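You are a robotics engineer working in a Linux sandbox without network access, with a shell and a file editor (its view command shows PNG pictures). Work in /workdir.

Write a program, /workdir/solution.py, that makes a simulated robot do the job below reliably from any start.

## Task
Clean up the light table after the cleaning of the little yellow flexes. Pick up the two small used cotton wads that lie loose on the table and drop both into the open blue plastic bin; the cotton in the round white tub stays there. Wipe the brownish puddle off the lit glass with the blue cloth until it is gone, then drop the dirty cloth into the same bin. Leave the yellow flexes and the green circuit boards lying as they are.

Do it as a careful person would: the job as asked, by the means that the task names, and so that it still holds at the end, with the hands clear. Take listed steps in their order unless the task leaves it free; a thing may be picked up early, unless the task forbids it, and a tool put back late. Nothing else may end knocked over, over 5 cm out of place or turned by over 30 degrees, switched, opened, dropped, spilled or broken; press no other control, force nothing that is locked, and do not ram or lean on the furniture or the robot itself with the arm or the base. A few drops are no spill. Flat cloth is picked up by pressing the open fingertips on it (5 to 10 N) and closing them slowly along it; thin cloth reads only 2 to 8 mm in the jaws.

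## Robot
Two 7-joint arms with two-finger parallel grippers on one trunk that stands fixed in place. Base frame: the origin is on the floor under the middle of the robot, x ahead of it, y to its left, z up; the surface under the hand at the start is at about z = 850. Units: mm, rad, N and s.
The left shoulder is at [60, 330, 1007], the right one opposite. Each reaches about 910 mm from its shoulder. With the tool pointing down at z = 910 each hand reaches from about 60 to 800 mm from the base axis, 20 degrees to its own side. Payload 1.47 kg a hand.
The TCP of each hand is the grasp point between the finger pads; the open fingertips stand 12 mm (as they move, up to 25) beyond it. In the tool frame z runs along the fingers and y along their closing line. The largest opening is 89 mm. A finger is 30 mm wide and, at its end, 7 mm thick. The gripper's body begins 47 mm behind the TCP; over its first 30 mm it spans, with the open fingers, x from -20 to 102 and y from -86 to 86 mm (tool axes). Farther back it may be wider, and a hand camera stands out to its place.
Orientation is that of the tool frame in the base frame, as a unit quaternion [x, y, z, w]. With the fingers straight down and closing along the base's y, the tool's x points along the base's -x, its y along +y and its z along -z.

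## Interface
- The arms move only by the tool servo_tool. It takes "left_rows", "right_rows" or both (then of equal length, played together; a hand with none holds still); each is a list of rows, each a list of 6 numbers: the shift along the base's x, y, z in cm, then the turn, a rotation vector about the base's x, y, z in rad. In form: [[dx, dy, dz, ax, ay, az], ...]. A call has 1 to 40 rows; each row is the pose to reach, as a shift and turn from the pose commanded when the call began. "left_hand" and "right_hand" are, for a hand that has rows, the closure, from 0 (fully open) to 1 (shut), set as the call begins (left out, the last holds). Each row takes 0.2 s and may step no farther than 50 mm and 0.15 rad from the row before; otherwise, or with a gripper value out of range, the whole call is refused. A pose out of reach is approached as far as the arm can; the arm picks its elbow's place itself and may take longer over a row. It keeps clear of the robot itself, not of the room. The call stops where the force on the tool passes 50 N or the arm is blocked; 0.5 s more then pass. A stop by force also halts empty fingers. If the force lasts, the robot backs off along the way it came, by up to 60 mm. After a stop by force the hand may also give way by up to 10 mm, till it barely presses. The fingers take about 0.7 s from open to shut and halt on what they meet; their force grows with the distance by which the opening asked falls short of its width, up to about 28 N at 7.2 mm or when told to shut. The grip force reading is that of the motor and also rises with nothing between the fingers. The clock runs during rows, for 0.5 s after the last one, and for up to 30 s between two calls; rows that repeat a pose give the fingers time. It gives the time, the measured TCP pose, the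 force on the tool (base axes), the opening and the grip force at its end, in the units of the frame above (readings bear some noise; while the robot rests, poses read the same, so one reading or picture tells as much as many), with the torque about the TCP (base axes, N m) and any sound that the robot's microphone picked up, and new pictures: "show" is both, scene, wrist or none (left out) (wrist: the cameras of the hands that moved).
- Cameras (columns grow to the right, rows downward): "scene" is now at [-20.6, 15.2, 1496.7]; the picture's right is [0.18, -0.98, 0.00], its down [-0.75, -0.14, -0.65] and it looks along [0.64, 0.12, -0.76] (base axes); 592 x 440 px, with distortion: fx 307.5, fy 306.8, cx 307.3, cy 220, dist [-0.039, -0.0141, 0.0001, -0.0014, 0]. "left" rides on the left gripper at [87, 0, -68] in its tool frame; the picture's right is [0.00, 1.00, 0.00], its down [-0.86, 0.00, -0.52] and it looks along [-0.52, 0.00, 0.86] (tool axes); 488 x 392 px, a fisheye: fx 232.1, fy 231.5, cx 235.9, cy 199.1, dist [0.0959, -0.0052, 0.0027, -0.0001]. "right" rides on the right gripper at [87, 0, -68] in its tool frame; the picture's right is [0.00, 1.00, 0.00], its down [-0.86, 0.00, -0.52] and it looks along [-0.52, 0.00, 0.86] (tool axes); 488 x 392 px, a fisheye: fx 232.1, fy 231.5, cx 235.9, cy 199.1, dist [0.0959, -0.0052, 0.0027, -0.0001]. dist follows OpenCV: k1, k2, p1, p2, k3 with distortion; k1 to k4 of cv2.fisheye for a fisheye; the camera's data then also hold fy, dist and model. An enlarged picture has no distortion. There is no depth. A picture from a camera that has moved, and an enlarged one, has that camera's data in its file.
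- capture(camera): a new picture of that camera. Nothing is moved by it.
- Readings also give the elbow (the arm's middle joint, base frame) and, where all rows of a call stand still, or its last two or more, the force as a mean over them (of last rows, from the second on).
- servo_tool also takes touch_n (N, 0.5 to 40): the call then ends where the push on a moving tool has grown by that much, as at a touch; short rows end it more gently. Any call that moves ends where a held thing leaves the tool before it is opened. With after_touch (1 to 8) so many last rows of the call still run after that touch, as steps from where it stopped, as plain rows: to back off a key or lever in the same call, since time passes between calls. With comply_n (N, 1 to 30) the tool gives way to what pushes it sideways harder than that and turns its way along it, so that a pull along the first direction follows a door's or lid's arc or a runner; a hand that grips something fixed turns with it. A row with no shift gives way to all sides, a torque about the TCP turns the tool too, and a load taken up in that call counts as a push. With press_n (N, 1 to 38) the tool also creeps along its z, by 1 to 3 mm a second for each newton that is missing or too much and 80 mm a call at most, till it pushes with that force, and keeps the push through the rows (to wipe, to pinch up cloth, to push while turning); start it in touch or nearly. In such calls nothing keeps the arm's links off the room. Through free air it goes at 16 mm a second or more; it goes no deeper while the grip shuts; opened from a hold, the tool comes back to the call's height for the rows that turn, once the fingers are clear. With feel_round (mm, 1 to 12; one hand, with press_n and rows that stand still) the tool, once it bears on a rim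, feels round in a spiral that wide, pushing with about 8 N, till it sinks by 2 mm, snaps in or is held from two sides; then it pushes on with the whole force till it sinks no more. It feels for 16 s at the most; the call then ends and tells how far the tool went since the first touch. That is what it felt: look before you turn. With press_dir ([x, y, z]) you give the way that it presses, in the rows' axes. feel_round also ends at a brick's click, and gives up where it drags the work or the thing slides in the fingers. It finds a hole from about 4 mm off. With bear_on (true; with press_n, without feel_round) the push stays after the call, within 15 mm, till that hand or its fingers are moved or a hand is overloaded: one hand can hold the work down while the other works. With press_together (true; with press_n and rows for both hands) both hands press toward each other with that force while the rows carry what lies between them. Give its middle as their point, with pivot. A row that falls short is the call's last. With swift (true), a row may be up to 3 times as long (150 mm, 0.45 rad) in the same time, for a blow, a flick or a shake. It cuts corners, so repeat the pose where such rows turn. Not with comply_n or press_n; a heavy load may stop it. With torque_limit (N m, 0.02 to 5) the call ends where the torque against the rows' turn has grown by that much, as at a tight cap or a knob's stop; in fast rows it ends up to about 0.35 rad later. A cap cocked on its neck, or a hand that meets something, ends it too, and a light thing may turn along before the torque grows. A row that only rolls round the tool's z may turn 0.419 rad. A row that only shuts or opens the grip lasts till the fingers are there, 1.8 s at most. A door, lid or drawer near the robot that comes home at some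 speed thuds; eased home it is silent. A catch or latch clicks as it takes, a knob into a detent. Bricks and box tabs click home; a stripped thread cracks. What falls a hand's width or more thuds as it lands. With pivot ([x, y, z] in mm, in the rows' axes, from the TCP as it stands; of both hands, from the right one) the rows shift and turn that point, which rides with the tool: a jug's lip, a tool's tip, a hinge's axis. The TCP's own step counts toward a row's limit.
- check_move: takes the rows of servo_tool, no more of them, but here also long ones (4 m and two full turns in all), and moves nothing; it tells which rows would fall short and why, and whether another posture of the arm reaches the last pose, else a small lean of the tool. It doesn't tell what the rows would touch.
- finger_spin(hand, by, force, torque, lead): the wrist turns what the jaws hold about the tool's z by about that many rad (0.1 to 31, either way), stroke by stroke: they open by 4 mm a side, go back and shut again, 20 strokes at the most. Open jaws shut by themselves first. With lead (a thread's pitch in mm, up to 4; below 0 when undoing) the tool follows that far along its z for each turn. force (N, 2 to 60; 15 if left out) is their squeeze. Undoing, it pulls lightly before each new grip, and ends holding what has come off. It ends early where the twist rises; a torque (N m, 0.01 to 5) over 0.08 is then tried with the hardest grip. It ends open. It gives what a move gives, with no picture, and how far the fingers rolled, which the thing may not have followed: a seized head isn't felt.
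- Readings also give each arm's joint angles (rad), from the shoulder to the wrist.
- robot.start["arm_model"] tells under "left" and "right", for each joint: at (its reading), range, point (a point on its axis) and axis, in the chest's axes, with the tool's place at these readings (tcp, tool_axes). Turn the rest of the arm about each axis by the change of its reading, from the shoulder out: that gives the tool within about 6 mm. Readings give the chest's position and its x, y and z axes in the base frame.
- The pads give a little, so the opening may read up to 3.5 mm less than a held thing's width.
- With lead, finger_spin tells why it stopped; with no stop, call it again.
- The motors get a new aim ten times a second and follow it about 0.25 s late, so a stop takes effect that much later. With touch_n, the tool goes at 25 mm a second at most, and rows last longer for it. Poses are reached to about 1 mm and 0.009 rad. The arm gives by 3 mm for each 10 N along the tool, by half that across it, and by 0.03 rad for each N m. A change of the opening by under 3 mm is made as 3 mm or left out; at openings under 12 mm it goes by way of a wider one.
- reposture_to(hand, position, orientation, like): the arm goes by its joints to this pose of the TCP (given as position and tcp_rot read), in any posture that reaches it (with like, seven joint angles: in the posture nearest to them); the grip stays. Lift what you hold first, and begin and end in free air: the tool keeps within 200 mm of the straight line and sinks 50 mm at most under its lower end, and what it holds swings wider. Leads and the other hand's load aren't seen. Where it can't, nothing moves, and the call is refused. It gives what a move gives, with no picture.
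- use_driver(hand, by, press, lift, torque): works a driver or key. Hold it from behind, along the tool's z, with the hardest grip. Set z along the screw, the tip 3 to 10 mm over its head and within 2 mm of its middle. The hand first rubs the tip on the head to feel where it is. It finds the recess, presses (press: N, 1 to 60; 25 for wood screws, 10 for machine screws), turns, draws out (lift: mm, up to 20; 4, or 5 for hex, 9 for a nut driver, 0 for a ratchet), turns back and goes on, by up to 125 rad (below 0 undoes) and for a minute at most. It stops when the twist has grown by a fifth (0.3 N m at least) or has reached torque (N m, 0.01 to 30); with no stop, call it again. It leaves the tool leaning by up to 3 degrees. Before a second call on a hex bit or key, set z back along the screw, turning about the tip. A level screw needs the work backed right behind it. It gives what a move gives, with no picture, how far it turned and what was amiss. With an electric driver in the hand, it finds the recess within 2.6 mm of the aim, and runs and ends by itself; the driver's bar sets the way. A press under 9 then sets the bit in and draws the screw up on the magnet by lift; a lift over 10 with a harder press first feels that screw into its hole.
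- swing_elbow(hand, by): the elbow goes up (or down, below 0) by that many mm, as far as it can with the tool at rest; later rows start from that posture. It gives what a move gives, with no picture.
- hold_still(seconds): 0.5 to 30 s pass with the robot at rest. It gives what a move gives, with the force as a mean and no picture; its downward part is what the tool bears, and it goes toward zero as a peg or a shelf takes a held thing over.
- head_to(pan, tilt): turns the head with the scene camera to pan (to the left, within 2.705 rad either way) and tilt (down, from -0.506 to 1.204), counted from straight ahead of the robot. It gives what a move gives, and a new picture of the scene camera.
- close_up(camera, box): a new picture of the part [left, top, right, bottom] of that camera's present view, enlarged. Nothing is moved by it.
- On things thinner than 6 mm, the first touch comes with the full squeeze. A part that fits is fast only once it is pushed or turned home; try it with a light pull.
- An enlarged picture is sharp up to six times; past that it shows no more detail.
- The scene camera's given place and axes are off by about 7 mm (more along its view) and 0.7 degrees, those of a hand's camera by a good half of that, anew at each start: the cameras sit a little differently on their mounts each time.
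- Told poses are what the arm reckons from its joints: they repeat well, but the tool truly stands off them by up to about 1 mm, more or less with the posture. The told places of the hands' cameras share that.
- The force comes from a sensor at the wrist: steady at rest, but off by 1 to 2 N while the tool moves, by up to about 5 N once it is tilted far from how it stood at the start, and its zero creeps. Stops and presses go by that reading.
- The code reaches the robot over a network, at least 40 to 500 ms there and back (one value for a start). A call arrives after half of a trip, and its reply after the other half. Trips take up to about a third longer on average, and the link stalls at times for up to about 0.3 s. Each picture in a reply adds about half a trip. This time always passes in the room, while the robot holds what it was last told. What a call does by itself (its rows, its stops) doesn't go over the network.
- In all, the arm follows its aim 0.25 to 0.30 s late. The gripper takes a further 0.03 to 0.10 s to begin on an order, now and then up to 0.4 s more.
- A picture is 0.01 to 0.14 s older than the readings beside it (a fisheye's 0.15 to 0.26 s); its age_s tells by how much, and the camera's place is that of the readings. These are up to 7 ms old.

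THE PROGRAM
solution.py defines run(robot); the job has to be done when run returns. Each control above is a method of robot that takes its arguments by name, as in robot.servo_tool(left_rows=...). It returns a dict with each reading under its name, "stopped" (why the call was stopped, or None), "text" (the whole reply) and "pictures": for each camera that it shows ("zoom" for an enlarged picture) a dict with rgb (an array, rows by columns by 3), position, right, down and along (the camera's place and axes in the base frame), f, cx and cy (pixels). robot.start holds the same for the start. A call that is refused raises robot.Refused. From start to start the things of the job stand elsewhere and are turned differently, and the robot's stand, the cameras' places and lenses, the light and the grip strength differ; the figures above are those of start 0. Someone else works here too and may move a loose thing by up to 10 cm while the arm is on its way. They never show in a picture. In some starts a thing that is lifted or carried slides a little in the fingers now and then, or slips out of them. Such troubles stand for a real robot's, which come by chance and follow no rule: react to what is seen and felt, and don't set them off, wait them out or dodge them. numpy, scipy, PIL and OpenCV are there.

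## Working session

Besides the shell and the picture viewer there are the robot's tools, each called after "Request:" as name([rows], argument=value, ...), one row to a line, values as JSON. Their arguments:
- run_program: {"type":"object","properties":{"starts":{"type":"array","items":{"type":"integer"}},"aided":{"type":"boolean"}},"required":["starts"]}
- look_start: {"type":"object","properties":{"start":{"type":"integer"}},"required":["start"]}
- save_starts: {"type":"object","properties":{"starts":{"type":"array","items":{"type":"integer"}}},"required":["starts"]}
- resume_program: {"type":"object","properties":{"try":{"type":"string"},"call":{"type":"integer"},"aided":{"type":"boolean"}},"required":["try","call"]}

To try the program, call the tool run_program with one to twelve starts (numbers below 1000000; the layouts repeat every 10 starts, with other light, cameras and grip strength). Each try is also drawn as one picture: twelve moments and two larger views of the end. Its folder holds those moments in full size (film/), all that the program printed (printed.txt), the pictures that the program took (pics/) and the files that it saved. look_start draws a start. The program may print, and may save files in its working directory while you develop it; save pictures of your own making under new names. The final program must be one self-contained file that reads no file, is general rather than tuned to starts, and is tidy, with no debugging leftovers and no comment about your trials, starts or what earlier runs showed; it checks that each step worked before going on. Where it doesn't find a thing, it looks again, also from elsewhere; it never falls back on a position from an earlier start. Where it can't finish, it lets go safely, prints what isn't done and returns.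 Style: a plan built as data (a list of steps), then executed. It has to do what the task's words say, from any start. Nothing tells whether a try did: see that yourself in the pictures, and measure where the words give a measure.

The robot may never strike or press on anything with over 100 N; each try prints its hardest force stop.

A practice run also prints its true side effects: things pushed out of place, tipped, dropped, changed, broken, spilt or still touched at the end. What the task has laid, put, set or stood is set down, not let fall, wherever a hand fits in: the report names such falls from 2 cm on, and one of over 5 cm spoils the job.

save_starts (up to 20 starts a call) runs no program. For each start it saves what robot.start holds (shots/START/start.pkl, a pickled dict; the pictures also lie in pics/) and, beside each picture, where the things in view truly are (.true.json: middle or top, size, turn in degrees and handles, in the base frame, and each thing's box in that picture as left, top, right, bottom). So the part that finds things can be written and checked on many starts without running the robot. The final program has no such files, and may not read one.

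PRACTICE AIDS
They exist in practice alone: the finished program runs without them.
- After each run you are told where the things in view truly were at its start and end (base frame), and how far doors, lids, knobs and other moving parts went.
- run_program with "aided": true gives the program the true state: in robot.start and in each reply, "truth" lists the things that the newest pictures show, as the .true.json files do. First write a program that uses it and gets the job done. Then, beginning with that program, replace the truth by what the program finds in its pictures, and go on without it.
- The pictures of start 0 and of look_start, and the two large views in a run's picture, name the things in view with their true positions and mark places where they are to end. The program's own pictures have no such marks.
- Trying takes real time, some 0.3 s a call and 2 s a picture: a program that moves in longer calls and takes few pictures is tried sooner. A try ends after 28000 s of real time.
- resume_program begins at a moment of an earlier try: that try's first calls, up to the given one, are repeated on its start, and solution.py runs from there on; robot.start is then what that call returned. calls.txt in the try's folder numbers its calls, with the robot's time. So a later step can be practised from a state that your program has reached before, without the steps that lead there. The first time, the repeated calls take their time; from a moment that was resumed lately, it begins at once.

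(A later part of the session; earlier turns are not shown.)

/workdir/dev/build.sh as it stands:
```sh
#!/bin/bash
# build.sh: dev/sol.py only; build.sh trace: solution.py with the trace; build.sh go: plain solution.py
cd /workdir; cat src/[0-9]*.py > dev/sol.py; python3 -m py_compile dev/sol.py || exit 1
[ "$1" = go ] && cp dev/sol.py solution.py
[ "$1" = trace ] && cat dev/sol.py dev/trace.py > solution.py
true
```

Request:
run_program(starts=[0], aided=true)

```text
start 0: the program crashed; ended at 3 s after 1 calls; force stops 0; side effects: none; picture: runs/010_start0/film.png
truly, at the start (base frame, mm): used cotton wad middle [530.0, -161.0, 853.0]; parts bin middle [330.0, 149.0, 912.0], turned 97.0 degrees; cotton wad middle [608.0, 160.0, 854.0]; microfibre cloth middle [343.0, -202.0, 851.0], its own corners [[266.0, -128.0, 851.0], [270.0, -275.0, 851.0], [417.0, -275.0, 851.0], [413.0, -128.0, 851.0]], 100% lying open; driver flex middle [597.0, 203.0, 850.0], turned -28.0 degrees; middle of the flex middle [608.0, 197.0, 850.0], turned to 0.0 degrees (shut 0.0, open 80.0); curled end of the flex middle [620.0, 191.0, 852.0], turned to 1.3 degrees (shut 0.0, open 80.0); driver flex middle [541.0, -349.0, 854.0], turned -94.0 degrees
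truly, at the end (base frame, mm): used cotton wad middle [530.0, -161.0, 853.0]; parts bin middle [330.0, 149.0, 912.0], turned 97.0 degrees; cotton wad middle [608.0, 160.0, 854.0]; microfibre cloth middle [343.0, -202.0, 851.0], its own corners [[266.0, -128.0, 851.0], [270.0, -275.0, 851.0], [417.0, -275.0, 851.0], [413.0, -128.0, 851.0]], 100% lying open; driver flex middle [499.0, 564.0, 850.0], turned -18.0 degrees; middle of the flex middle [512.0, 560.0, 850.0], turned to 0.0 degrees (shut 0.0, open 80.0); curled end of the flex middle [525.0, 556.0, 852.0], turned to 1.3 degrees (shut 0.0, open 80.0); driver flex middle [541.0, -349.0, 854.0], turned -94.0 degrees
truly, parts that move: middle of the flex turns from 0 (shut) to 80 (open) degrees: 0 at the start, 0 to 0 on the way, 0 at the end; curled end of the flex turns from 0 (shut) to 80 (open) degrees: 1.3 at the start, 1.3 to 1.3 on the way, 1.3 at the end
Traceback (most recent call last):
  File "solution.py", line 1184, in run
    print("Done:" if carry_out(job, step) else "NOT done:", step.aim + ".")
                     ~~~~~~~~~^^^^^^^^^^^
  File "solution.py", line 1175, in carry_out
    step.action(job)
    ~~~~~~~~~~~^^^^^
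  File "solution.py", line 977, in bin_a_wad
    self.find_loose_wads()
    ~~~~~~~~~~~~~~~~~~~~^^
  File "solution.py", line 931, in find_loose_wads
    self.survey()
    ~~~~~~~~~~~^^
  File "solution.py", line 827, in survey
    self.body.park(hand)
    ~~~~~~~~~~~~~~^^^^^^
  File "solution.py", line 741, in park
    self.fly(hand, pose_at([290, 450 * SIDE[hand]], 1190, 0.55 * SIDE[hand]), 45)
    ~~~~~~~~^^^^^^^^^^^^^^^^^^^^^^^^^^^^^^^^^^^^^^^^^^^^^^^^^^^^^^^^^^^^^^^^^^^^^
  File "solution.py", line 714, in fly
    stopped = self.move(hand, [pose], step, opening)
  File "solution.py", line 694, in move
    stopped = self.call("servo_tool", **{hand + "_rows": self.rows(hand, leg)}, **options)["stopped"]
              ~~~~~~~~~^^^^^^^^^^^^^^^^^^^^^^^^^^^^^^^^^^^^^^^^^^^^^^^^^^^^^^^^^^^^^^^^^^^
  File "solution.py", line 1197, in _traced
    _log(f"{self.n} t={rep['t']} {control[:5]} {h} n={len(a.get(h + '_rows', []))} {o} p={self.pose(h)[:3].round(0)} {self.pose(h)[3:].round(2)} F={rep[h + '_wrist_force']} w={rep[h + '_grip_width']} gf={rep[h + '_finger_force']} j={np.round(rep[h + '_joint angles'], 1).tolist()} {(rep['stopped'] or '')[:130]} {rep.get('sound', '')}")
    ~~~~^^^^^^^^^^^^^^^^^^^^^^^^^^^^^^^^^^^^^^^^^^^^^^^^^^^^^^^^^^^^^^^^^^^^^^^^^^^^^^^^^^^^^^^^^^^^^^^^^^^^^^^^^^^^^^^^^^^^^^^^^^^^^^^^^^^^^^^^^^^^^^^^^^^^^^^^^^^^^^^^^^^^^^^^^^^^^^^^^^^^^^^^^^^^^^^^^^^^^^^^^^^^^^^^^^^^^^^^^^^^^^^^^^^^^^^^^^^^^^^^^^^^^^^^^^^^^^^^^^^^^^^^^^^^^^^^^^^^^^^^^^^^^^^^^^^^^^^^^^^^^^^^^^^^^^^^^^^^^^^^^^^^^^^^
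  File "solution.py", line 1190, in _log
    with open('log.txt', 'a') as f: print(*a, file=f)
                                    ~~~~~^^^^^^^^^^^^
TypeError: print() got an unexpected keyword argument 'file'
```

```bash
cd /workdir && sed -i "s/with open('log.txt', 'a') as f: print(\*a, file=f)/with open('log.txt', 'a') as f: _print(*a, file=f)/" dev/trace.py && dev/build.sh trace && tail -5 solution.py
```

```text
for _n in ('measure_wad', 'count_wads', 'inspect_glass', 'cloth_is_at', 'pick_up_cloth'):
    setattr(Job, _n, _wrap(getattr(Job, _n), _n))
_print = print
def print(*a):
    _log('#####', *a); _print(*a)
```

Request:
run_program(starts=[0], aided=true)

```text
start 0: the program ran to its end; ended at 230 s after 109 calls; force stops 0; side effects: none; picture: runs/011_start0/film.png
truly, at the start (base frame, mm): used cotton wad middle [530.0, -161.0, 853.0]; parts bin middle [330.0, 149.0, 912.0], turned 97.0 degrees; cotton wad middle [608.0, 160.0, 854.0]; microfibre cloth middle [343.0, -202.0, 851.0], its own corners [[266.0, -128.0, 851.0], [270.0, -275.0, 851.0], [417.0, -275.0, 851.0], [413.0, -128.0, 851.0]], 100% lying open; driver flex middle [597.0, 203.0, 850.0], turned -28.0 degrees; middle of the flex middle [608.0, 197.0, 850.0], turned to 0.0 degrees (shut 0.0, open 80.0); curled end of the flex middle [620.0, 191.0, 852.0], turned to 1.3 degrees (shut 0.0, open 80.0); driver flex middle [541.0, -349.0, 854.0], turned -94.0 degrees
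truly, at the end (base frame, mm): used cotton wad middle [301.0, 127.0, 859.0]; parts bin middle [330.0, 149.0, 912.0], turned 97.0 degrees; cotton wad middle [315.0, 148.0, 858.0]; microfibre cloth middle [325.0, 154.0, 866.0], its own corners [[398.0, 137.0, 855.0], [374.0, 186.0, 855.0], [323.0, 175.0, 859.0], [263.0, 143.0, 855.0]], 37% lying open; driver flex middle [499.0, 564.0, 850.0], turned -18.0 degrees; middle of the flex middle [512.0, 560.0, 850.0], turned to 0.0 degrees (shut 0.0, open 80.0); curled end of the flex middle [539.0, -375.0, 856.0], turned to 1.3 degrees (shut 0.0, open 80.0); curled end of the flex middle [525.0, 556.0, 852.0], turned to 1.3 degrees (shut 0.0, open 80.0); middle of the flex middle [540.0, -362.0, 854.0], turned to 0.0 degrees (shut 0.0, open 80.0); driver flex middle [541.0, -349.0, 854.0], turned -94.0 degrees; clear flex box middle [555.0, -360.0, 864.0], turned -90.0 degrees; curled end of the flex middle [573.0, -373.0, 856.0], turned to 1.3 degrees (shut 0.0, open 80.0); middle of the flex middle [572.0, -360.0, 854.0], turned to 0.0 degrees (shut 0.0, open 80.0); driver flex middle [571.0, -347.0, 854.0], turned -87.0 degrees
truly, parts that move: middle of the flex turns from 0 (shut) to 80 (open) degrees: 0 at the start, 0 to 0 on the way, 0 at the end; curled end of the flex turns from 0 (shut) to 80 (open) degrees: 1.3 at the start, 1.3 to 1.3 on the way, 1.3 at the end; middle of the flex turns from 0 (shut) to 80 (open) degrees: 0 at the start, 0 to 0 on the way, 0 at the end; curled end of the flex turns from 0 (shut) to 80 (open) degrees: 1.3 at the start, 1.3 to 1.3 on the way, 1.3 at the end; curled end of the flex turns from 0 (shut) to 80 (open) degrees: 1.3 at the start, 1.3 to 1.3 on the way, 1.3 at the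 end; middle of the flex turns from 0 (shut) to 80 (open) degrees: 0 at the start, 0 to 0 on the way, 0 at the end; curled end of the flex turns from 0 (shut) to 80 (open) degrees: 1.3 at the start, 1.3 to 1.3 on the way, 1.3 at the end; middle of the flex turns from 0 (shut) to 80 (open) degrees: 0 at the start, 0 to 0 on the way, 0 at the end
Done: the first cotton wad is in the bin.
Done: the second cotton wad is in the bin.
Done: the puddle is wiped off the glass.
Done: the cloth is in the bin.
Done: the hands are clear.
```

```bash
cd /workdir && cat runs/011_start0/log.txt | cut -c1-230; ls runs/011_start0/pics | grep png | wc -l
```

```text
1 t=2.5 servo left n=9 {} p=[ 290.  450. 1189.] [0.55 0.   0.  ] F=[0.2, 0.4, 0.0] w=88.9 gf=0.0 j=[0.7, -0.9, -0.5, 1.9, -0.4, 2.0, -2.5]  
      TRUTH used cotton wad [530.0, -161.0, 853.0] 
      TRUTH parts bin [330.0, 149.0, 912.0] 97.0
      TRUTH cotton wad [608.0, 160.0, 854.0] 
      TRUTH microfibre cloth [343.0, -202.0, 851.0] 
2 t=4.9 servo right n=9 {} p=[ 290. -450. 1190.] [-0.55  0.   -0.  ] F=[0.5, 0.8, 0.8] w=88.9 gf=0.0 j=[0.7, -0.9, -0.5, 1.9, -0.4, 2.0, -2.4]  
3 head_to {'pan': 0.0, 'tilt': 0.85}
   > find_bin Bin([333.4 140.7], 95, fit 0.90) (0.3s)
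4 close_up {'camera': 'scene', 'box': [216, 159, 405, 249]}
   > find_wads [Wad([ 528.2 -171.6] c=4.7 21x24), Wad([604.  150.7] c=3.8 21x31)] (1.1s)
5 t=11.1 servo right n=12 {'right_hand': 0.0} p=[ 604. -215. 1032.] [-0.52  0.    0.  ] F=[0.2, -0.1, 0.1] w=88.9 gf=0.0 j=[0.9, 0.4, -0.9, 1.5, 0.3, 1.4, -2.6]  
6 close_up {'camera': 'right', 'box': [141, 0, 325, 157]}
   > find_wads [Wad([ 522.6 -164.1] c=1.5 20x21)] (0.1s)
7 t=14.8 servo right n=14 {'right_hand': 0.0} p=[ 479. -240. 1032.] [-2.1  -0.    0.01] F=[0.2, -0.1, 0.0] w=88.9 gf=0.1 j=[1.2, -0.3, -0.9, 2.0, -0.2, 1.3, -0.7]  
8 close_up {'camera': 'right', 'box': [142, 0, 326, 158]}
   > find_wads [Wad([ 526.9 -154.5] c=1.6 21x22)] (0.1s)
   > measure_wad [Wad([ 529.5 -161.4] c=1.6 21x22), []] (0.4s)
   > plan_wad_grasp [[529.54, -160.09, 1031.0, 0.0, 0.0, 0.0], [529.54, -160.09, 898.24, 0.0, 0.0, 0.0], [529.54, -160.09, 874.24, 0.0, 0.0, 0.0], 39.0] (0.0s)
9 t=19.4 servo right n=18 {'right_hand': 0.5617977528089888} p=[ 529. -160. 1032.] [ 0. -0.  0.] F=[-0.2, 0.2, 0.1] w=38.6 gf=0.0 j=[1.4, 0.1, -1.1, 1.8, 0.1, 1.3, -2.9]  
10 t=25.5 servo right n=15 {'touch_n': 7} p=[ 530. -160.  897.] [0.   0.01 0.  ] F=[-0.4, -0.1, 0.6] w=38.6 gf=0.0 j=[1.3, 0.3, -1.0, 2.0, 0.3, 1.0, -3.0]  
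11 close_up {'camera': 'right', 'box': [150, 153, 317, 270]}
   > find_wads [Wad([ 528.  -160.4] c=1.9 22x23)] (0.0s)
12 t=29.1 servo right n=17 {'touch_n': 2.5} p=[ 530. -160.  874.] [-0.  0.  0.] F=[-0.1, 0.2, 0.7] w=38.6 gf=0.0 j=[1.2, 0.3, -0.9, 2.1, 0.3, 0.9, -3.0] stopped in row 14 (right hand): the force on the tool changed by as much as w
13 t=31.1 servo right n=5 {'right_hand': 1.0, 'press_n': 2} p=[ 530. -160.  876.] [-0.  0.  0.] F=[0.0, -0.1, 2.3] w=0.8 gf=27.7 j=[1.2, 0.3, -0.9, 2.1, 0.3, 0.9, -3.0]  
14 t=32.5 servo right n=4 {} p=[ 529. -160.  898.] [ 0.01 -0.01 -0.01] F=[-0.4, -0.2, -0.2] w=0.8 gf=28.0 j=[1.2, 0.3, -0.9, 2.0, 0.3, 1.0, -3.0]  
      TRUTH used cotton wad [528.0, -160.0, 875.0] 
15 t=34.8 servo right n=8 {} p=[ 530. -160. 1031.] [-0. -0. -0.] F=[0.0, -0.1, 0.1] w=0.8 gf=27.6 j=[1.3, 0.1, -1.0, 1.8, 0.1, 1.3, -2.9]  
      TRUTH used cotton wad [529.0, -160.0, 1008.0] 
   > plan_drop [[318.47, 139.38, 1031.0, -1.48, 0.0, 0.0], [318.47, 139.38, 935.0, -1.48, 0.0, 0.0]] (0.0s)
16 t=38.6 servo right n=16 {} p=[ 318.  139. 1030.] [-1.48  0.   -0.  ] F=[-0.3, 0.2, 0.0] w=0.8 gf=28.5 j=[1.7, 0.3, -0.7, 1.6, 0.2, 1.3, -0.7]  
      TRUTH used cotton wad [318.0, 140.0, 1008.0] 
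17 capture {'camera': 'right'}
   > find_bin Bin([330.1 150.7], 97, fit 0.97) (0.3s)
   > plan_drop [[315.2, 148.78, 1031.0, -1.44, 0.0, 0.0], [315.2, 148.78, 935.0, -1.44, 0.0, 0.0]] (0.0s)
18 t=40.2 servo right n=2 {} p=[ 316.  149. 1031.] [-1.44  0.01  0.  ] F=[-0.2, 0.0, 0.1] w=0.8 gf=28.1 j=[1.7, 0.3, -0.7, 1.6, 0.2, 1.3, -0.7]  
      TRUTH used cotton wad [316.0, 149.0, 1009.0] 
19 capture {'camera': 'right'}
   > find_bin Bin([330.6 147.6], 97, fit 0.97) (0.2s)
20 t=45.2 servo right n=11 {'touch_n': 7} p=[316. 149. 935.] [-1.44 -0.01 -0.  ] F=[0.4, 0.3, 0.1] w=0.8 gf=28.1 j=[1.7, 0.3, -0.7, 1.8, 0.3, 1.1, -0.8]  
      TRUTH used cotton wad [315.0, 150.0, 913.0] 
21 t=46.4 servo right n=2 {'right_hand': 0.8426966292134832} p=[316. 149. 935.] [-1.44 -0.01 -0.  ] F=[0.4, 0.2, 0.3] w=14.0 gf=0.1 j=[1.7, 0.3, -0.7, 1.8, 0.3, 1.1, -0.8]  
22 t=47.6 servo right n=2 {'right_hand': 0.6853932584269663} p=[316. 149. 935.] [-1.44 -0.01 -0.  ] F=[0.2, 0.3, 0.2] w=28.1 gf=0.1 j=[1.7, 0.3, -0.7, 1.8, 0.3, 1.1, -0.8]  
      TRUTH used cotton wad [300.0, 127.0, 859.0] 
23 t=48.9 servo right n=2 {'right_hand': 0.4943820224719101} p=[316. 149. 935.] [-1.44 -0.01 -0.  ] F=[0.2, 0.2, 0.2] w=44.9 gf=0.1 j=[1.7, 0.3, -0.7, 1.8, 0.3, 1.1, -0.8]  
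24 t=50.7 servo right n=6 {} p=[ 315.  148. 1032.] [-1.44  0.01  0.  ] F=[0.2, 0.8, 0.2] w=44.9 gf=0.0 j=[1.7, 0.3, -0.8, 1.6, 0.2, 1.4, -0.8]  
25 t=52.4 servo right n=5 {} p=[ 331.  101. 1112.] [-1.57 -0.01 -0.  ] F=[-0.4, 0.3, 0.5] w=44.9 gf=0.0 j=[1.7, 0.2, -0.8, 1.5, 0.1, 1.6, -0.7]  
26 capture {'camera': 'right'}
   > find_bin Bin([329.3 149.5], 97, fit 0.97) (0.3s)
27 close_up {'camera': 'right', 'box': [143, 35, 320, 159]}
   > count_wads 1 (0.0s)
##### Done: the first cotton wad is in the bin.
28 t=56.4 servo right n=14 {} p=[ 290. -450. 1190.] [-0.55  0.    0.  ] F=[-0.1, 0.2, 0.1] w=44.9 gf=0.0 j=[1.6, -1.3, -0.5, 1.8, -0.7, 2.5, -1.8]  
29 t=60.0 servo left n=14 {'left_hand': 0.0} p=[ 679.  194. 1032.] [0.53 0.   0.  ] F=[0.1, 0.4, 0.1] w=88.9 gf=0.1 j=[0.6, 0.7, -0.7, 1.0, 0.4, 1.6, -2.6]  
30 close_up {'camera': 'left', 'box': [146, 0, 331, 158]}
   > find_wads [Wad([608.2 160.2] c=4.8 21x29)] (0.1s)
31 t=63.8 servo left n=14 {'left_hand': 0.0} p=[ 566.  237. 1032.] [ 2.09 -0.   -0.  ] F=[0.0, 0.2, 0.0] w=88.9 gf=0.0 j=[1.3, 0.3, -1.2, 1.7, 0.3, 1.3, -1.1]  
32 close_up {'camera': 'left', 'box': [147, 0, 331, 158]}
   > find_wads [Wad([608.3 157.9] c=5.5 21x29)] (0.1s)
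   > measure_wad [Wad([609.4 159.1] c=5.5 21x29), 896 pts at [604. 200.]] (0.4s)
   > plan_wad_grasp [[607.9, 156.36, 1031.0, 1.31, 0.0, 0.0], [607.9, 156.36, 898.24, 1.31, 0.0, 0.0], [607.9, 156.36, 874.24, 1.31, 0.0, 0.0], 39.051608301687224] (0.1s)
33 t=66.4 servo left n=8 {'left_hand': 0.5612178842507054} p=[ 608.  155. 1031.] [ 1.31  0.   -0.  ] F=[0.0, 0.4, 0.2] w=38.6 gf=0.0 j=[1.0, 0.5, -0.9, 1.4, 0.4, 1.4, -1.8]  
34 t=72.6 servo left n=15 {'touch_n': 7} p=[608. 157. 898.] [1.31 0.   0.  ] F=[0.0, 0.3, 0.0] w=38.6 gf=0.1 j=[1.0, 0.6, -0.9, 1.7, 0.5, 1.1, -1.8]  
35 close_up {'camera': 'left', 'box': [138, 140, 311, 281]}
   > find_wads [Wad([609.5 165. ] c=5.4 22x33)] (0.1s)
36 t=76.2 servo left n=17 {'touch_n': 2.5} p=[608. 156. 874.] [1.31 0.   0.  ] F=[0.1, 0.3, 0.6] w=38.6 gf=0.0 j=[1.0, 0.6, -0.8, 1.7, 0.5, 1.1, -1.9] stopped in row 14 (left hand): the force on the tool changed by as much as was 
37 t=78.4 servo left n=5 {'left_hand': 1.0, 'press_n': 2} p=[608. 156. 875.] [1.31 0.   0.  ] F=[0.3, 0.3, 2.3] w=1.6 gf=27.7 j=[1.0, 0.6, -0.8, 1.7, 0.5, 1.1, -1.8]  
38 t=79.8 servo left n=4 {} p=[608. 157. 898.] [1.31 0.   0.  ] F=[0.0, 0.3, 0.1] w=1.2 gf=27.6 j=[1.0, 0.6, -0.9, 1.7, 0.5, 1.1, -1.8]  
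      TRUTH cotton wad [608.0, 160.0, 877.0] 
39 t=82.1 servo left n=8 {} p=[ 608.  156. 1031.] [ 1.31  0.   -0.01] F=[0.0, 0.1, -0.1] w=1.2 gf=27.8 j=[1.0, 0.5, -0.9, 1.4, 0.4, 1.4, -1.8]  
      TRUTH cotton wad [608.0, 160.0, 1009.0] 
   > plan_drop [[314.46, 147.71, 1031.0, 1.69, 0.0, 0.0], [314.46, 147.71, 935.0, 1.69, 0.0, 0.0]] (0.0s)
40 t=85.3 servo left n=13 {} p=[ 314.  147. 1031.] [ 1.69  0.   -0.  ] F=[0.0, 0.2, 0.0] w=1.2 gf=28.1 j=[1.3, -0.7, -0.5, 2.4, -0.3, 1.4, -0.5]  
      TRUTH cotton wad [314.0, 151.0, 1010.0] 
41 capture {'camera': 'left'}
   > find_bin Bin([327.3 149.9], 97, fit 0.92) (0.2s)
42 t=90.3 servo left n=11 {'touch_n': 7} p=[314. 148. 935.] [ 1.69  0.   -0.  ] F=[-0.1, 0.0, -0.1] w=1.2 gf=27.4 j=[1.3, -0.6, -0.6, 2.6, -0.4, 1.1, -0.5]  
      TRUTH cotton wad [313.0, 151.0, 914.0] 
43 t=91.6 servo left n=2 {'left_hand': 0.8426966292134832} p=[314. 148. 935.] [ 1.69 -0.   -0.  ] F=[0.1, 0.1, 0.0] w=14.4 gf=0.4 j=[1.3, -0.6, -0.6, 2.6, -0.4, 1.1, -0.5]  
44 t=92.8 servo left n=2 {'left_hand': 0.6853932584269663} p=[314. 148. 935.] [ 1.69 -0.   -0.  ] F=[0.1, 0.2, 0.0] w=28.5 gf=0.0 j=[1.3, -0.6, -0.6, 2.6, -0.4, 1.1, -0.5]  
      TRUTH cotton wad [315.0, 148.0, 858.0] 
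45 t=94.0 servo left n=2 {'left_hand': 0.4943820224719101} p=[314. 148. 935.] [ 1.69 -0.   -0.  ] F=[0.1, 0.1, 0.0] w=45.2 gf=0.1 j=[1.3, -0.6, -0.6, 2.6, -0.4, 1.1, -0.5]  
46 t=95.9 servo left n=6 {} p=[ 315.  148. 1031.] [ 1.69 -0.   -0.  ] F=[-0.3, 0.3, -0.1] w=45.2 gf=0.0 j=[1.3, -0.7, -0.5, 2.4, -0.3, 1.4, -0.5]  
47 t=97.6 servo left n=5 {} p=[ 327.  197. 1111.] [ 1.57  0.   -0.  ] F=[-0.1, 0.2, 0.0] w=45.6 gf=0.1 j=[1.3, -0.7, -0.5, 2.1, -0.3, 1.7, -0.7]  
48 capture {'camera': 'left'}
   > find_bin Bin([330.5 147.1], 97, fit 0.93) (0.4s)
49 close_up {'camera': 'left', 'box': [141, 35, 319, 158]}
   > count_wads 2 (0.0s)
##### Done: the second cotton wad is in the bin.
50 t=100.7 servo left n=9 {} p=[ 290.  450. 1190.] [0.54 0.01 0.  ] F=[-0.3, 0.4, -0.3] w=45.6 gf=0.0 j=[1.4, -1.2, -0.5, 1.8, -0.7, 2.4, -1.9]  
51 head_to {'pan': 0.0, 'tilt': 0.85}
   > find_bin Bin([333.6 139.6], 95, fit 0.89) (0.3s)
52 close_up {'camera': 'scene', 'box': [216, 159, 405, 249]}
53 t=105.6 servo right n=13 {'right_hand': 0.0} p=[ 409.  -10. 1095.] [ 0.    0.43 -0.  ] F=[0.1, 0.1, 0.3] w=88.9 gf=0.0 j=[2.4, -0.7, -1.0, 2.0, -1.0, 1.6, -1.7]  
54 close_up {'camera': 'right', 'box': [129, 104, 345, 198]}
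   > inspect_glass None (0.1s)
55 t=109.0 servo right n=12 {} p=[ 290. -450. 1190.] [-0.55  0.    0.  ] F=[-0.2, 0.2, 0.2] w=88.9 gf=0.0 j=[1.6, -1.3, -0.5, 1.8, -0.7, 2.5, -1.8]  
56 head_to {'pan': 0.0, 'tilt': 0.85}
   > find_bin Bin([335.6 140.6], 95, fit 0.88) (0.2s)
   > find_cloth 6201 pts at [ 342. -213.] (0.0s)
57 t=112.7 servo right n=8 {'right_hand': 0.0} p=[ 366. -227. 1062.] [-0.53  0.   -0.  ] F=[0.0, -0.1, 0.2] w=88.9 gf=0.0 j=[1.9, -1.2, -0.8, 2.2, -0.8, 1.9, -1.4]  
58 capture {'camera': 'right'}
   > find_cloth 10289 pts at [ 343. -203.] (0.0s)
   > plan_cloth_grasp [[342.87, -203.36, 1031.0, 0.0, 0.0, 0.0], [342.87, -203.36, 886.4, 0.0, 0.0, 0.0], [342.87, -203.36, 862.4, 0.0, 0.0, 0.0], 89.0] (0.0s)
59 t=114.7 servo right n=6 {'right_hand': 0.0} p=[ 343. -203. 1031.] [0.01 0.   0.  ] F=[-0.5, 0.3, 0.0] w=88.9 gf=0.1 j=[2.0, -1.3, -0.8, 2.3, -0.8, 1.9, -1.8]  
60 t=121.3 servo right n=16 {'touch_n': 7} p=[ 343. -204.  886.] [0. 0. 0.] F=[-0.2, 0.2, 0.3] w=88.9 gf=0.0 j=[1.9, -1.5, -1.1, 2.6, -1.2, 1.7, -1.8]  
61 capture {'camera': 'right'}
   > cloth_is_at True (0.0s)
62 t=124.9 servo right n=18 {'touch_n': 2.5} p=[ 343. -203.  864.] [-0.  0.  0.] F=[-0.3, 0.1, 0.9] w=88.9 gf=0.3 j=[1.9, -1.5, -1.2, 2.6, -1.2, 1.7, -1.8] stopped in row 14 (right hand): the force on the tool changed by as much a
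63 t=126.2 servo right n=3 {'right_hand': 0.0, 'press_n': 7} p=[ 344. -203.  863.] [-0.01  0.   -0.  ] F=[-1.1, -0.3, 7.0] w=89.3 gf=0.1 j=[1.9, -1.5, -1.2, 2.6, -1.2, 1.7, -1.8]  
64 t=128.3 servo right n=3 {'right_hand': 0.1460674157303371, 'press_n': 7} p=[ 343. -203.  867.] [0. 0. 0.] F=[-0.1, 0.3, 5.5] w=76.8 gf=0.8 j=[1.9, -1.5, -1.2, 2.6, -1.2, 1.7, -1.8]  
65 t=130.0 servo right n=3 {'right_hand': 0.2921348314606742, 'press_n': 7} p=[ 344. -203.  871.] [-0.  0.  0.] F=[0.4, -0.3, 7.1] w=62.4 gf=1.7 j=[1.9, -1.5, -1.2, 2.6, -1.2, 1.7, -1.8]  
66 t=131.6 servo right n=3 {'right_hand': 0.4382022471910112, 'press_n': 7} p=[ 344. -204.  874.] [-0.01  0.    0.  ] F=[0.1, 0.4, 7.2] w=49.5 gf=1.4 j=[1.9, -1.5, -1.2, 2.6, -1.2, 1.7, -1.8]  
67 t=133.2 servo right n=3 {'right_hand': 0.5842696629213483, 'press_n': 7} p=[ 344. -203.  876.] [-0.01 -0.    0.  ] F=[0.0, 0.4, 7.2] w=34.7 gf=0.1 j=[1.9, -1.5, -1.2, 2.6, -1.2, 1.7, -1.8]  
68 t=134.9 servo right n=3 {'right_hand': 0.7303370786516854, 'press_n': 7} p=[ 344. -203.  876.] [-0.  0.  0.] F=[0.0, 0.0, 6.5] w=22.6 gf=0.8 j=[1.9, -1.5, -1.2, 2.6, -1.2, 1.7, -1.8]  
69 t=140.9 servo right n=3 {'right_hand': 1.0, 'press_n': 7} p=[ 344. -203.  876.] [-0.    0.    0.01] F=[-0.9, -0.1, 7.1] w=4.3 gf=4.7 j=[1.9, -1.5, -1.2, 2.6, -1.2, 1.7, -1.8]  
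70 t=142.3 servo right n=3 {} p=[ 342. -204.  884.] [-0. -0. -0.] F=[-0.3, 0.0, -0.3] w=3.5 gf=3.2 j=[1.9, -1.5, -1.2, 2.6, -1.2, 1.7, -1.8]  
      TRUTH microfibre cloth [345.0, -201.0, 860.0] 
71 t=145.2 servo right n=11 {} p=[ 342. -203. 1031.] [ 0.01 -0.   -0.01] F=[0.3, 0.4, 0.0] w=3.5 gf=3.4 j=[2.0, -1.3, -0.8, 2.3, -0.8, 1.9, -1.8]  
      TRUTH microfibre cloth [345.0, -198.0, 999.0] 
72 t=147.0 servo right n=6 {} p=[ 342. -203. 1100.] [ 0.01 -0.   -0.  ] F=[0.1, 0.2, -0.3] w=3.5 gf=3.4 j=[2.0, -1.2, -0.7, 2.1, -0.7, 2.0, -1.8]  
      TRUTH microfibre cloth [345.0, -199.0, 1068.0] 
   > pick_up_cloth None (0.6s)
   > plan_wipe [[567.3, 37.73, 875.02, -3.14, 0.0, 0.0], [567.3, -37.77, 875.02, -3.14, 0.0, 0.0], [549.55, 37.73, 875.02, -3.14, 0.0, 0.0], [549.55, -37.77, 875.02, -3.14, 0.0, 0.0], [531.8, 37.73, 875.02, -3.14, 0.0, 0.0], [531.
73 t=150.6 servo right n=14 {} p=[ 451.  -97. 1100.] [-1.63  0.   -0.  ] F=[-0.5, 0.2, 0.0] w=3.5 gf=3.0 j=[2.2, -0.5, -1.3, 1.7, -0.5, 1.6, -0.6]  
      TRUTH microfibre cloth [451.0, -99.0, 1067.0] 
74 t=154.8 servo right n=13 {} p=[ 549.    0. 1099.] [-3.14  0.    0.  ] F=[0.2, 0.2, -0.1] w=3.5 gf=3.0 j=[1.1, 0.6, -0.8, 1.0, 0.4, 1.7, 0.4]  
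      TRUTH microfibre cloth [548.0, 3.0, 1063.0] 
75 t=163.7 servo right n=22 {'touch_n': 7} p=[550.  -0. 898.] [-3.14  0.   -0.  ] F=[-0.2, 0.2, 0.4] w=3.5 gf=3.1 j=[1.2, 0.6, -0.8, 1.6, 0.5, 1.1, 0.3]  
      TRUTH microfibre cloth [547.0, 3.0, 868.0] 
76 t=166.2 servo right n=17 {'touch_n': 2.5} p=[550.  -0. 884.] [-3.15  0.   -0.  ] F=[0.1, 0.5, 1.0] w=3.5 gf=3.4 j=[1.2, 0.6, -0.8, 1.6, 0.5, 1.1, 0.3] stopped in row 10 (right hand): the force on the tool changed by as much as 
      TRUTH microfibre cloth [548.0, 5.0, 860.0] 
77 t=167.9 servo right n=5 {'press_n': 6} p=[567.  38. 881.] [-3.14  0.   -0.  ] F=[-1.3, -1.2, 6.1] w=4.3 gf=5.3 j=[1.2, 0.8, -0.8, 1.4, 0.5, 1.2, 0.3]  
      TRUTH microfibre cloth [564.0, 37.0, 859.0] 
78 t=170.1 servo right n=8 {'press_n': 6} p=[568. -35. 880.] [-3.14 -0.    0.01] F=[0.0, 2.2, 5.7] w=3.9 gf=4.2 j=[1.2, 0.6, -0.8, 1.6, 0.5, 1.1, 0.2]  
      TRUTH microfibre cloth [566.0, -29.0, 859.0] 
79 t=171.3 servo right n=3 {'press_n': 6} p=[550. -40. 879.] [-3.14 -0.   -0.  ] F=[1.3, 0.9, 4.7] w=3.5 gf=3.0 j=[1.2, 0.6, -0.8, 1.7, 0.5, 1.1, 0.2]  
      TRUTH microfibre cloth [550.0, -34.0, 859.0] 
80 t=173.8 servo right n=9 {'press_n': 6} p=[550.  36. 879.] [-3.14  0.   -0.  ] F=[-0.5, -1.9, 6.2] w=3.9 gf=3.1 j=[1.2, 0.7, -0.7, 1.5, 0.5, 1.1, 0.4]  
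      TRUTH microfibre cloth [548.0, 37.0, 858.0] 
81 t=175.0 servo right n=3 {'press_n': 6} p=[532.  40. 879.] [-3.15  0.    0.  ] F=[1.4, -0.3, 5.2] w=3.5 gf=4.0 j=[1.2, 0.6, -0.7, 1.6, 0.5, 1.1, 0.4]  
      TRUTH microfibre cloth [532.0, 41.0, 858.0] 
82 t=177.4 servo right n=9 {'press_n': 6} p=[530. -36. 878.] [-3.14  0.    0.  ] F=[0.0, 2.6, 6.0] w=3.5 gf=3.2 j=[1.2, 0.5, -0.8, 1.8, 0.4, 1.0, 0.3]  
      TRUTH microfibre cloth [529.0, -32.0, 858.0] 
83 t=179.7 servo right n=8 {'press_n': 6} p=[533.  34. 878.] [-3.14  0.   -0.  ] F=[0.1, -1.6, 6.3] w=3.9 gf=3.5 j=[1.2, 0.6, -0.7, 1.6, 0.4, 1.1, 0.4]  
      TRUTH microfibre cloth [532.0, 35.0, 858.0] 
84 t=180.9 servo right n=3 {'press_n': 6} p=[548.  40. 879.] [-3.14 -0.   -0.  ] F=[-2.1, -0.2, 6.1] w=3.5 gf=3.6 j=[1.2, 0.7, -0.7, 1.5, 0.5, 1.1, 0.4]  
      TRUTH microfibre cloth [546.0, 42.0, 858.0] 
85 t=183.3 servo right n=9 {'press_n': 6} p=[551. -37. 878.] [-3.14  0.    0.  ] F=[0.0, 2.2, 6.1] w=3.5 gf=3.3 j=[1.1, 0.5, -0.7, 1.7, 0.4, 1.0, 0.3]  
      TRUTH microfibre cloth [549.0, -33.0, 858.0] 
86 t=184.6 servo right n=3 {'press_n': 6} p=[566. -39. 879.] [-3.15 -0.    0.  ] F=[-2.2, 0.4, 6.5] w=3.5 gf=3.3 j=[1.1, 0.6, -0.7, 1.7, 0.4, 1.1, 0.3]  
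      TRUTH microfibre cloth [564.0, -36.0, 858.0] 
87 t=186.8 servo right n=8 {'press_n': 6} p=[568.  35. 878.] [-3.14  0.   -0.  ] F=[-0.5, -1.3, 6.2] w=3.9 gf=3.2 j=[1.1, 0.7, -0.6, 1.4, 0.4, 1.1, 0.4]  
      TRUTH microfibre cloth [566.0, 36.0, 858.0] 
88 t=188.4 servo right n=5 {'press_n': 6} p=[550.   4. 879.] [-3.14  0.    0.  ] F=[0.9, 1.9, 6.5] w=3.5 gf=3.5 j=[1.1, 0.6, -0.7, 1.6, 0.4, 1.1, 0.3]  
      TRUTH microfibre cloth [548.0, 7.0, 858.0] 
89 t=191.7 servo right n=13 {} p=[ 548.    0. 1096.] [-3.14 -0.01 -0.01] F=[-0.1, 0.2, -0.4] w=3.5 gf=3.5 j=[1.0, 0.5, -0.7, 1.0, 0.3, 1.7, 0.4]  
      TRUTH microfibre cloth [549.0, 5.0, 1060.0] 
90 t=195.3 servo right n=15 {} p=[ 331. -260. 1100.] [-3.14  0.   -0.  ] F=[0.2, 0.4, 0.0] w=3.5 gf=3.6 j=[1.1, -0.8, -0.5, 2.2, -0.4, 1.7, 0.7]  
      TRUTH microfibre cloth [332.0, -256.0, 1064.0] 
91 t=198.5 servo left n=13 {'left_hand': 0.0} p=[ 416.   -0. 1096.] [-0.    0.43 -0.  ] F=[-0.1, 0.3, 0.3] w=88.9 gf=0.2 j=[2.2, -0.5, -1.0, 2.0, -0.8, 1.3, -1.8]  
92 close_up {'camera': 'left', 'box': [130, 103, 345, 197]}
   > inspect_glass None (0.1s)
##### Done: the puddle is wiped off the glass.
   > plan_drop [[327.66, 139.89, 1099.87, -3.05, 0.0, 0.0], [327.66, 139.89, 965.0, -3.05, 0.0, 0.0]] (0.0s)
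93 t=201.8 servo left n=12 {} p=[ 290.  450. 1190.] [0.55 0.   0.  ] F=[-0.1, 0.1, -0.5] w=88.9 gf=0.0 j=[1.4, -1.2, -0.5, 1.8, -0.7, 2.3, -1.9]  
94 t=205.9 servo right n=17 {} p=[ 328.  140. 1100.] [-3.05  0.    0.  ] F=[0.3, 0.3, 0.0] w=3.5 gf=3.5 j=[1.3, 0.2, -0.3, 1.4, 0.1, 1.5, 0.9]  
      TRUTH microfibre cloth [328.0, 146.0, 1064.0] 
95 capture {'camera': 'right'}
   > find_bin Bin([321.9 147.6], 276, fit 0.83) (0.3s)
   > plan_drop [[329.81, 148.43, 1099.87, -3.03, 0.0, 0.0], [329.81, 148.43, 965.0, -3.03, 0.0, 0.0]] (0.0s)
96 t=207.4 servo right n=2 {} p=[ 329.  148. 1100.] [-3.04  0.    0.  ] F=[-0.1, 0.0, -0.2] w=3.5 gf=3.5 j=[1.4, 0.3, -0.4, 1.3, 0.1, 1.6, 0.9]  
      TRUTH microfibre cloth [331.0, 153.0, 1065.0] 
97 capture {'camera': 'right'}
   > find_bin None (0.4s)
98 t=209.2 servo right n=3 {} p=[ 275.  148. 1112.] [-3.14 -0.   -0.  ] F=[-0.1, 0.4, -0.4] w=3.5 gf=3.1 j=[1.5, 0.2, -0.4, 1.4, 0.1, 1.6, 1.1]  
      TRUTH microfibre cloth [276.0, 153.0, 1076.0] 
99 capture {'camera': 'right'}
   > find_bin Bin([330.7 147.8], 97, fit 0.88) (0.3s)
   > plan_drop [[322.72, 146.91, 1099.87, -3.03, 0.0, 0.0], [322.72, 146.91, 965.0, -3.03, 0.0, 0.0]] (0.0s)
100 t=210.8 servo right n=3 {} p=[ 323.  146. 1100.] [-3.03  0.    0.  ] F=[0.1, 0.2, 0.3] w=3.5 gf=3.1 j=[1.4, 0.3, -0.4, 1.3, 0.1, 1.5, 0.9]  
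      TRUTH microfibre cloth [325.0, 151.0, 1064.0] 
101 capture {'camera': 'right'}
   > find_bin Bin([332.9 148. ], 97, fit 0.88) (0.3s)
102 t=217.4 servo right n=15 {'touch_n': 7} p=[322. 147. 965.] [-3.03  0.    0.  ] F=[0.0, 0.0, 0.1] w=3.5 gf=3.0 j=[1.4, 0.3, -0.3, 1.7, 0.1, 1.2, 0.9]  
      TRUTH microfibre cloth [323.0, 152.0, 930.0] 
103 t=218.7 servo right n=2 {'right_hand': 0.8426966292134832} p=[322. 147. 965.] [-3.03  0.    0.  ] F=[0.0, 0.0, 0.2] w=13.7 gf=0.0 j=[1.4, 0.3, -0.3, 1.7, 0.1, 1.2, 0.9]  
      TRUTH microfibre cloth [325.0, 154.0, 866.0] 
104 t=220.3 servo right n=2 {'right_hand': 0.6853932584269663} p=[322. 147. 965.] [-3.03  0.    0.  ] F=[0.1, 0.0, 0.2] w=27.7 gf=0.1 j=[1.4, 0.3, -0.3, 1.7, 0.1, 1.2, 0.9]  
105 t=221.5 servo right n=2 {'right_hand': 0.4943820224719101} p=[322. 147. 965.] [-3.03  0.    0.  ] F=[0.1, 0.0, 0.1] w=44.9 gf=0.1 j=[1.4, 0.3, -0.3, 1.7, 0.1, 1.2, 0.9]  
106 t=223.8 servo right n=8 {} p=[ 323.  147. 1099.] [-3.03 -0.01 -0.  ] F=[0.1, 0.3, -0.1] w=44.9 gf=0.0 j=[1.4, 0.3, -0.4, 1.3, 0.1, 1.6, 0.9]  
107 t=225.0 servo right n=3 {} p=[ 286.  148. 1113.] [-3.14  0.    0.  ] F=[0.1, 0.1, 0.2] w=44.9 gf=0.0 j=[1.4, 0.2, -0.4, 1.4, 0.1, 1.6, 1.1]  
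108 capture {'camera': 'right'}
   > find_bin Bin([331.7 147.9], 97, fit 0.97) (0.3s)
   > find_cloth 393 pts at [301. 154.] (0.0s)
##### Done: the cloth is in the bin.
109 t=230.3 servo right n=21 {} p=[ 290. -450. 1190.] [-0.55  0.   -0.  ] F=[0.3, 0.2, 0.4] w=44.9 gf=0.0 j=[1.7, -1.3, -0.4, 1.8, -0.8, 2.5, -1.6]  
##### Done: the hands are clear.
30
```

View /workdir/runs/011_start0/film.png

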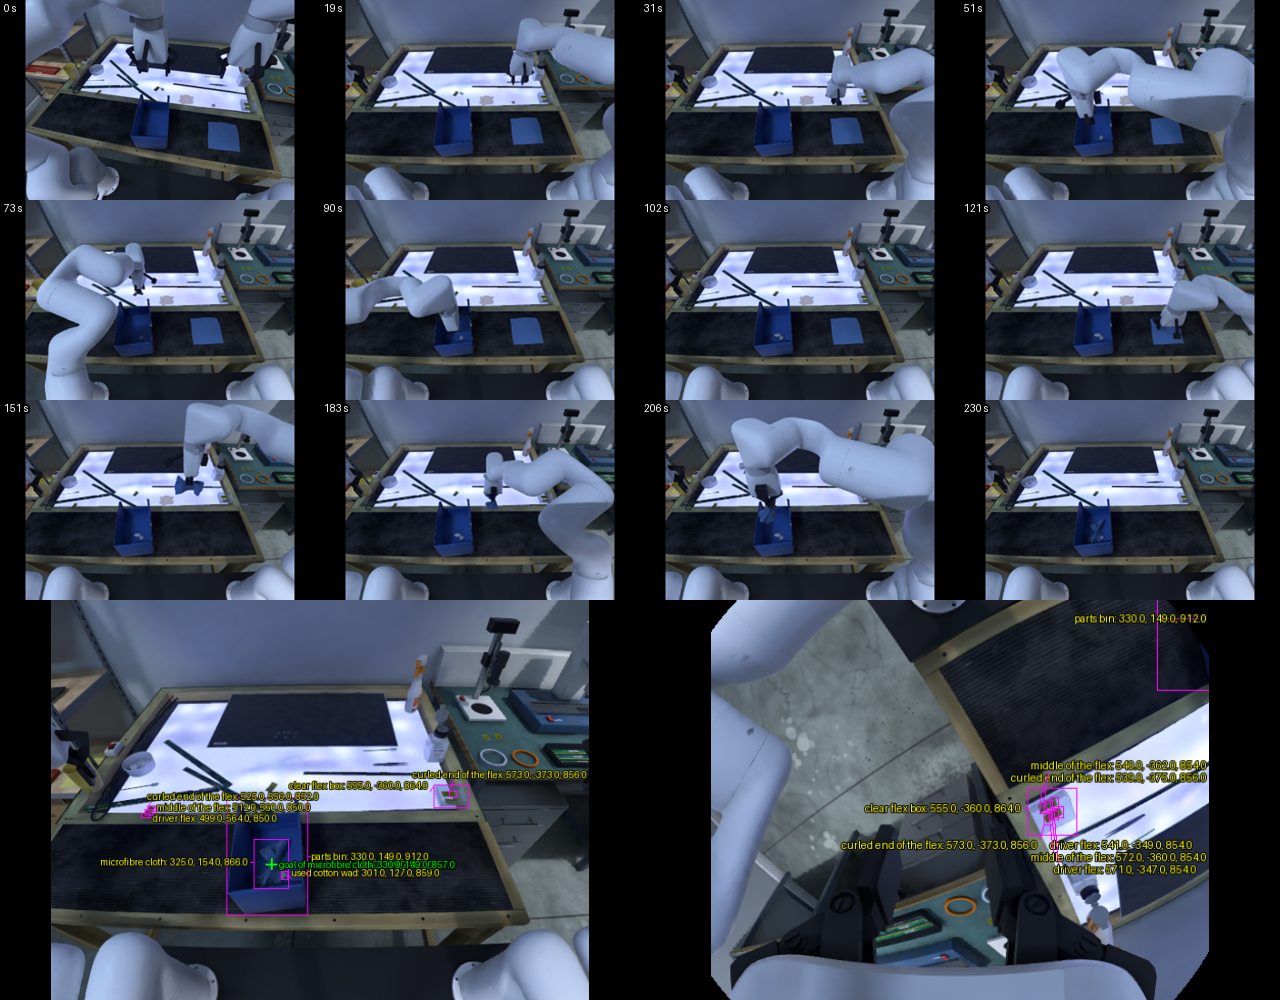

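```bash
cd /workdir && ls runs; for d in runs/00[4-9]*; do if grep -q -i "cloth" $d/printed.txt 2>/dev/null; then echo $d; fi; done | head; sed -n 60,75p runs/011_start0/calls.txt | cut -c1-260
```

```text
002_start1
003_start0
004_start0
005_start0
006_start0
007_start5
008_start1
008_start12
008_start15
008_start17
008_start3
008_start8
010_start0
011_start0
runs/004_start0
60 121.3 s servo_tool
61 121.4 s capture
62 124.9 s servo_tool
63 126.2 s servo_tool
64 128.3 s servo_tool
65 130.0 s servo_tool
66 131.6 s servo_tool
67 133.2 s servo_tool
68 134.9 s servo_tool
69 140.9 s servo_tool
70 142.3 s servo_tool
71 145.2 s servo_tool
72 147.0 s servo_tool
73 150.6 s servo_tool
74 154.8 s servo_tool
75 163.7 s servo_tool
```

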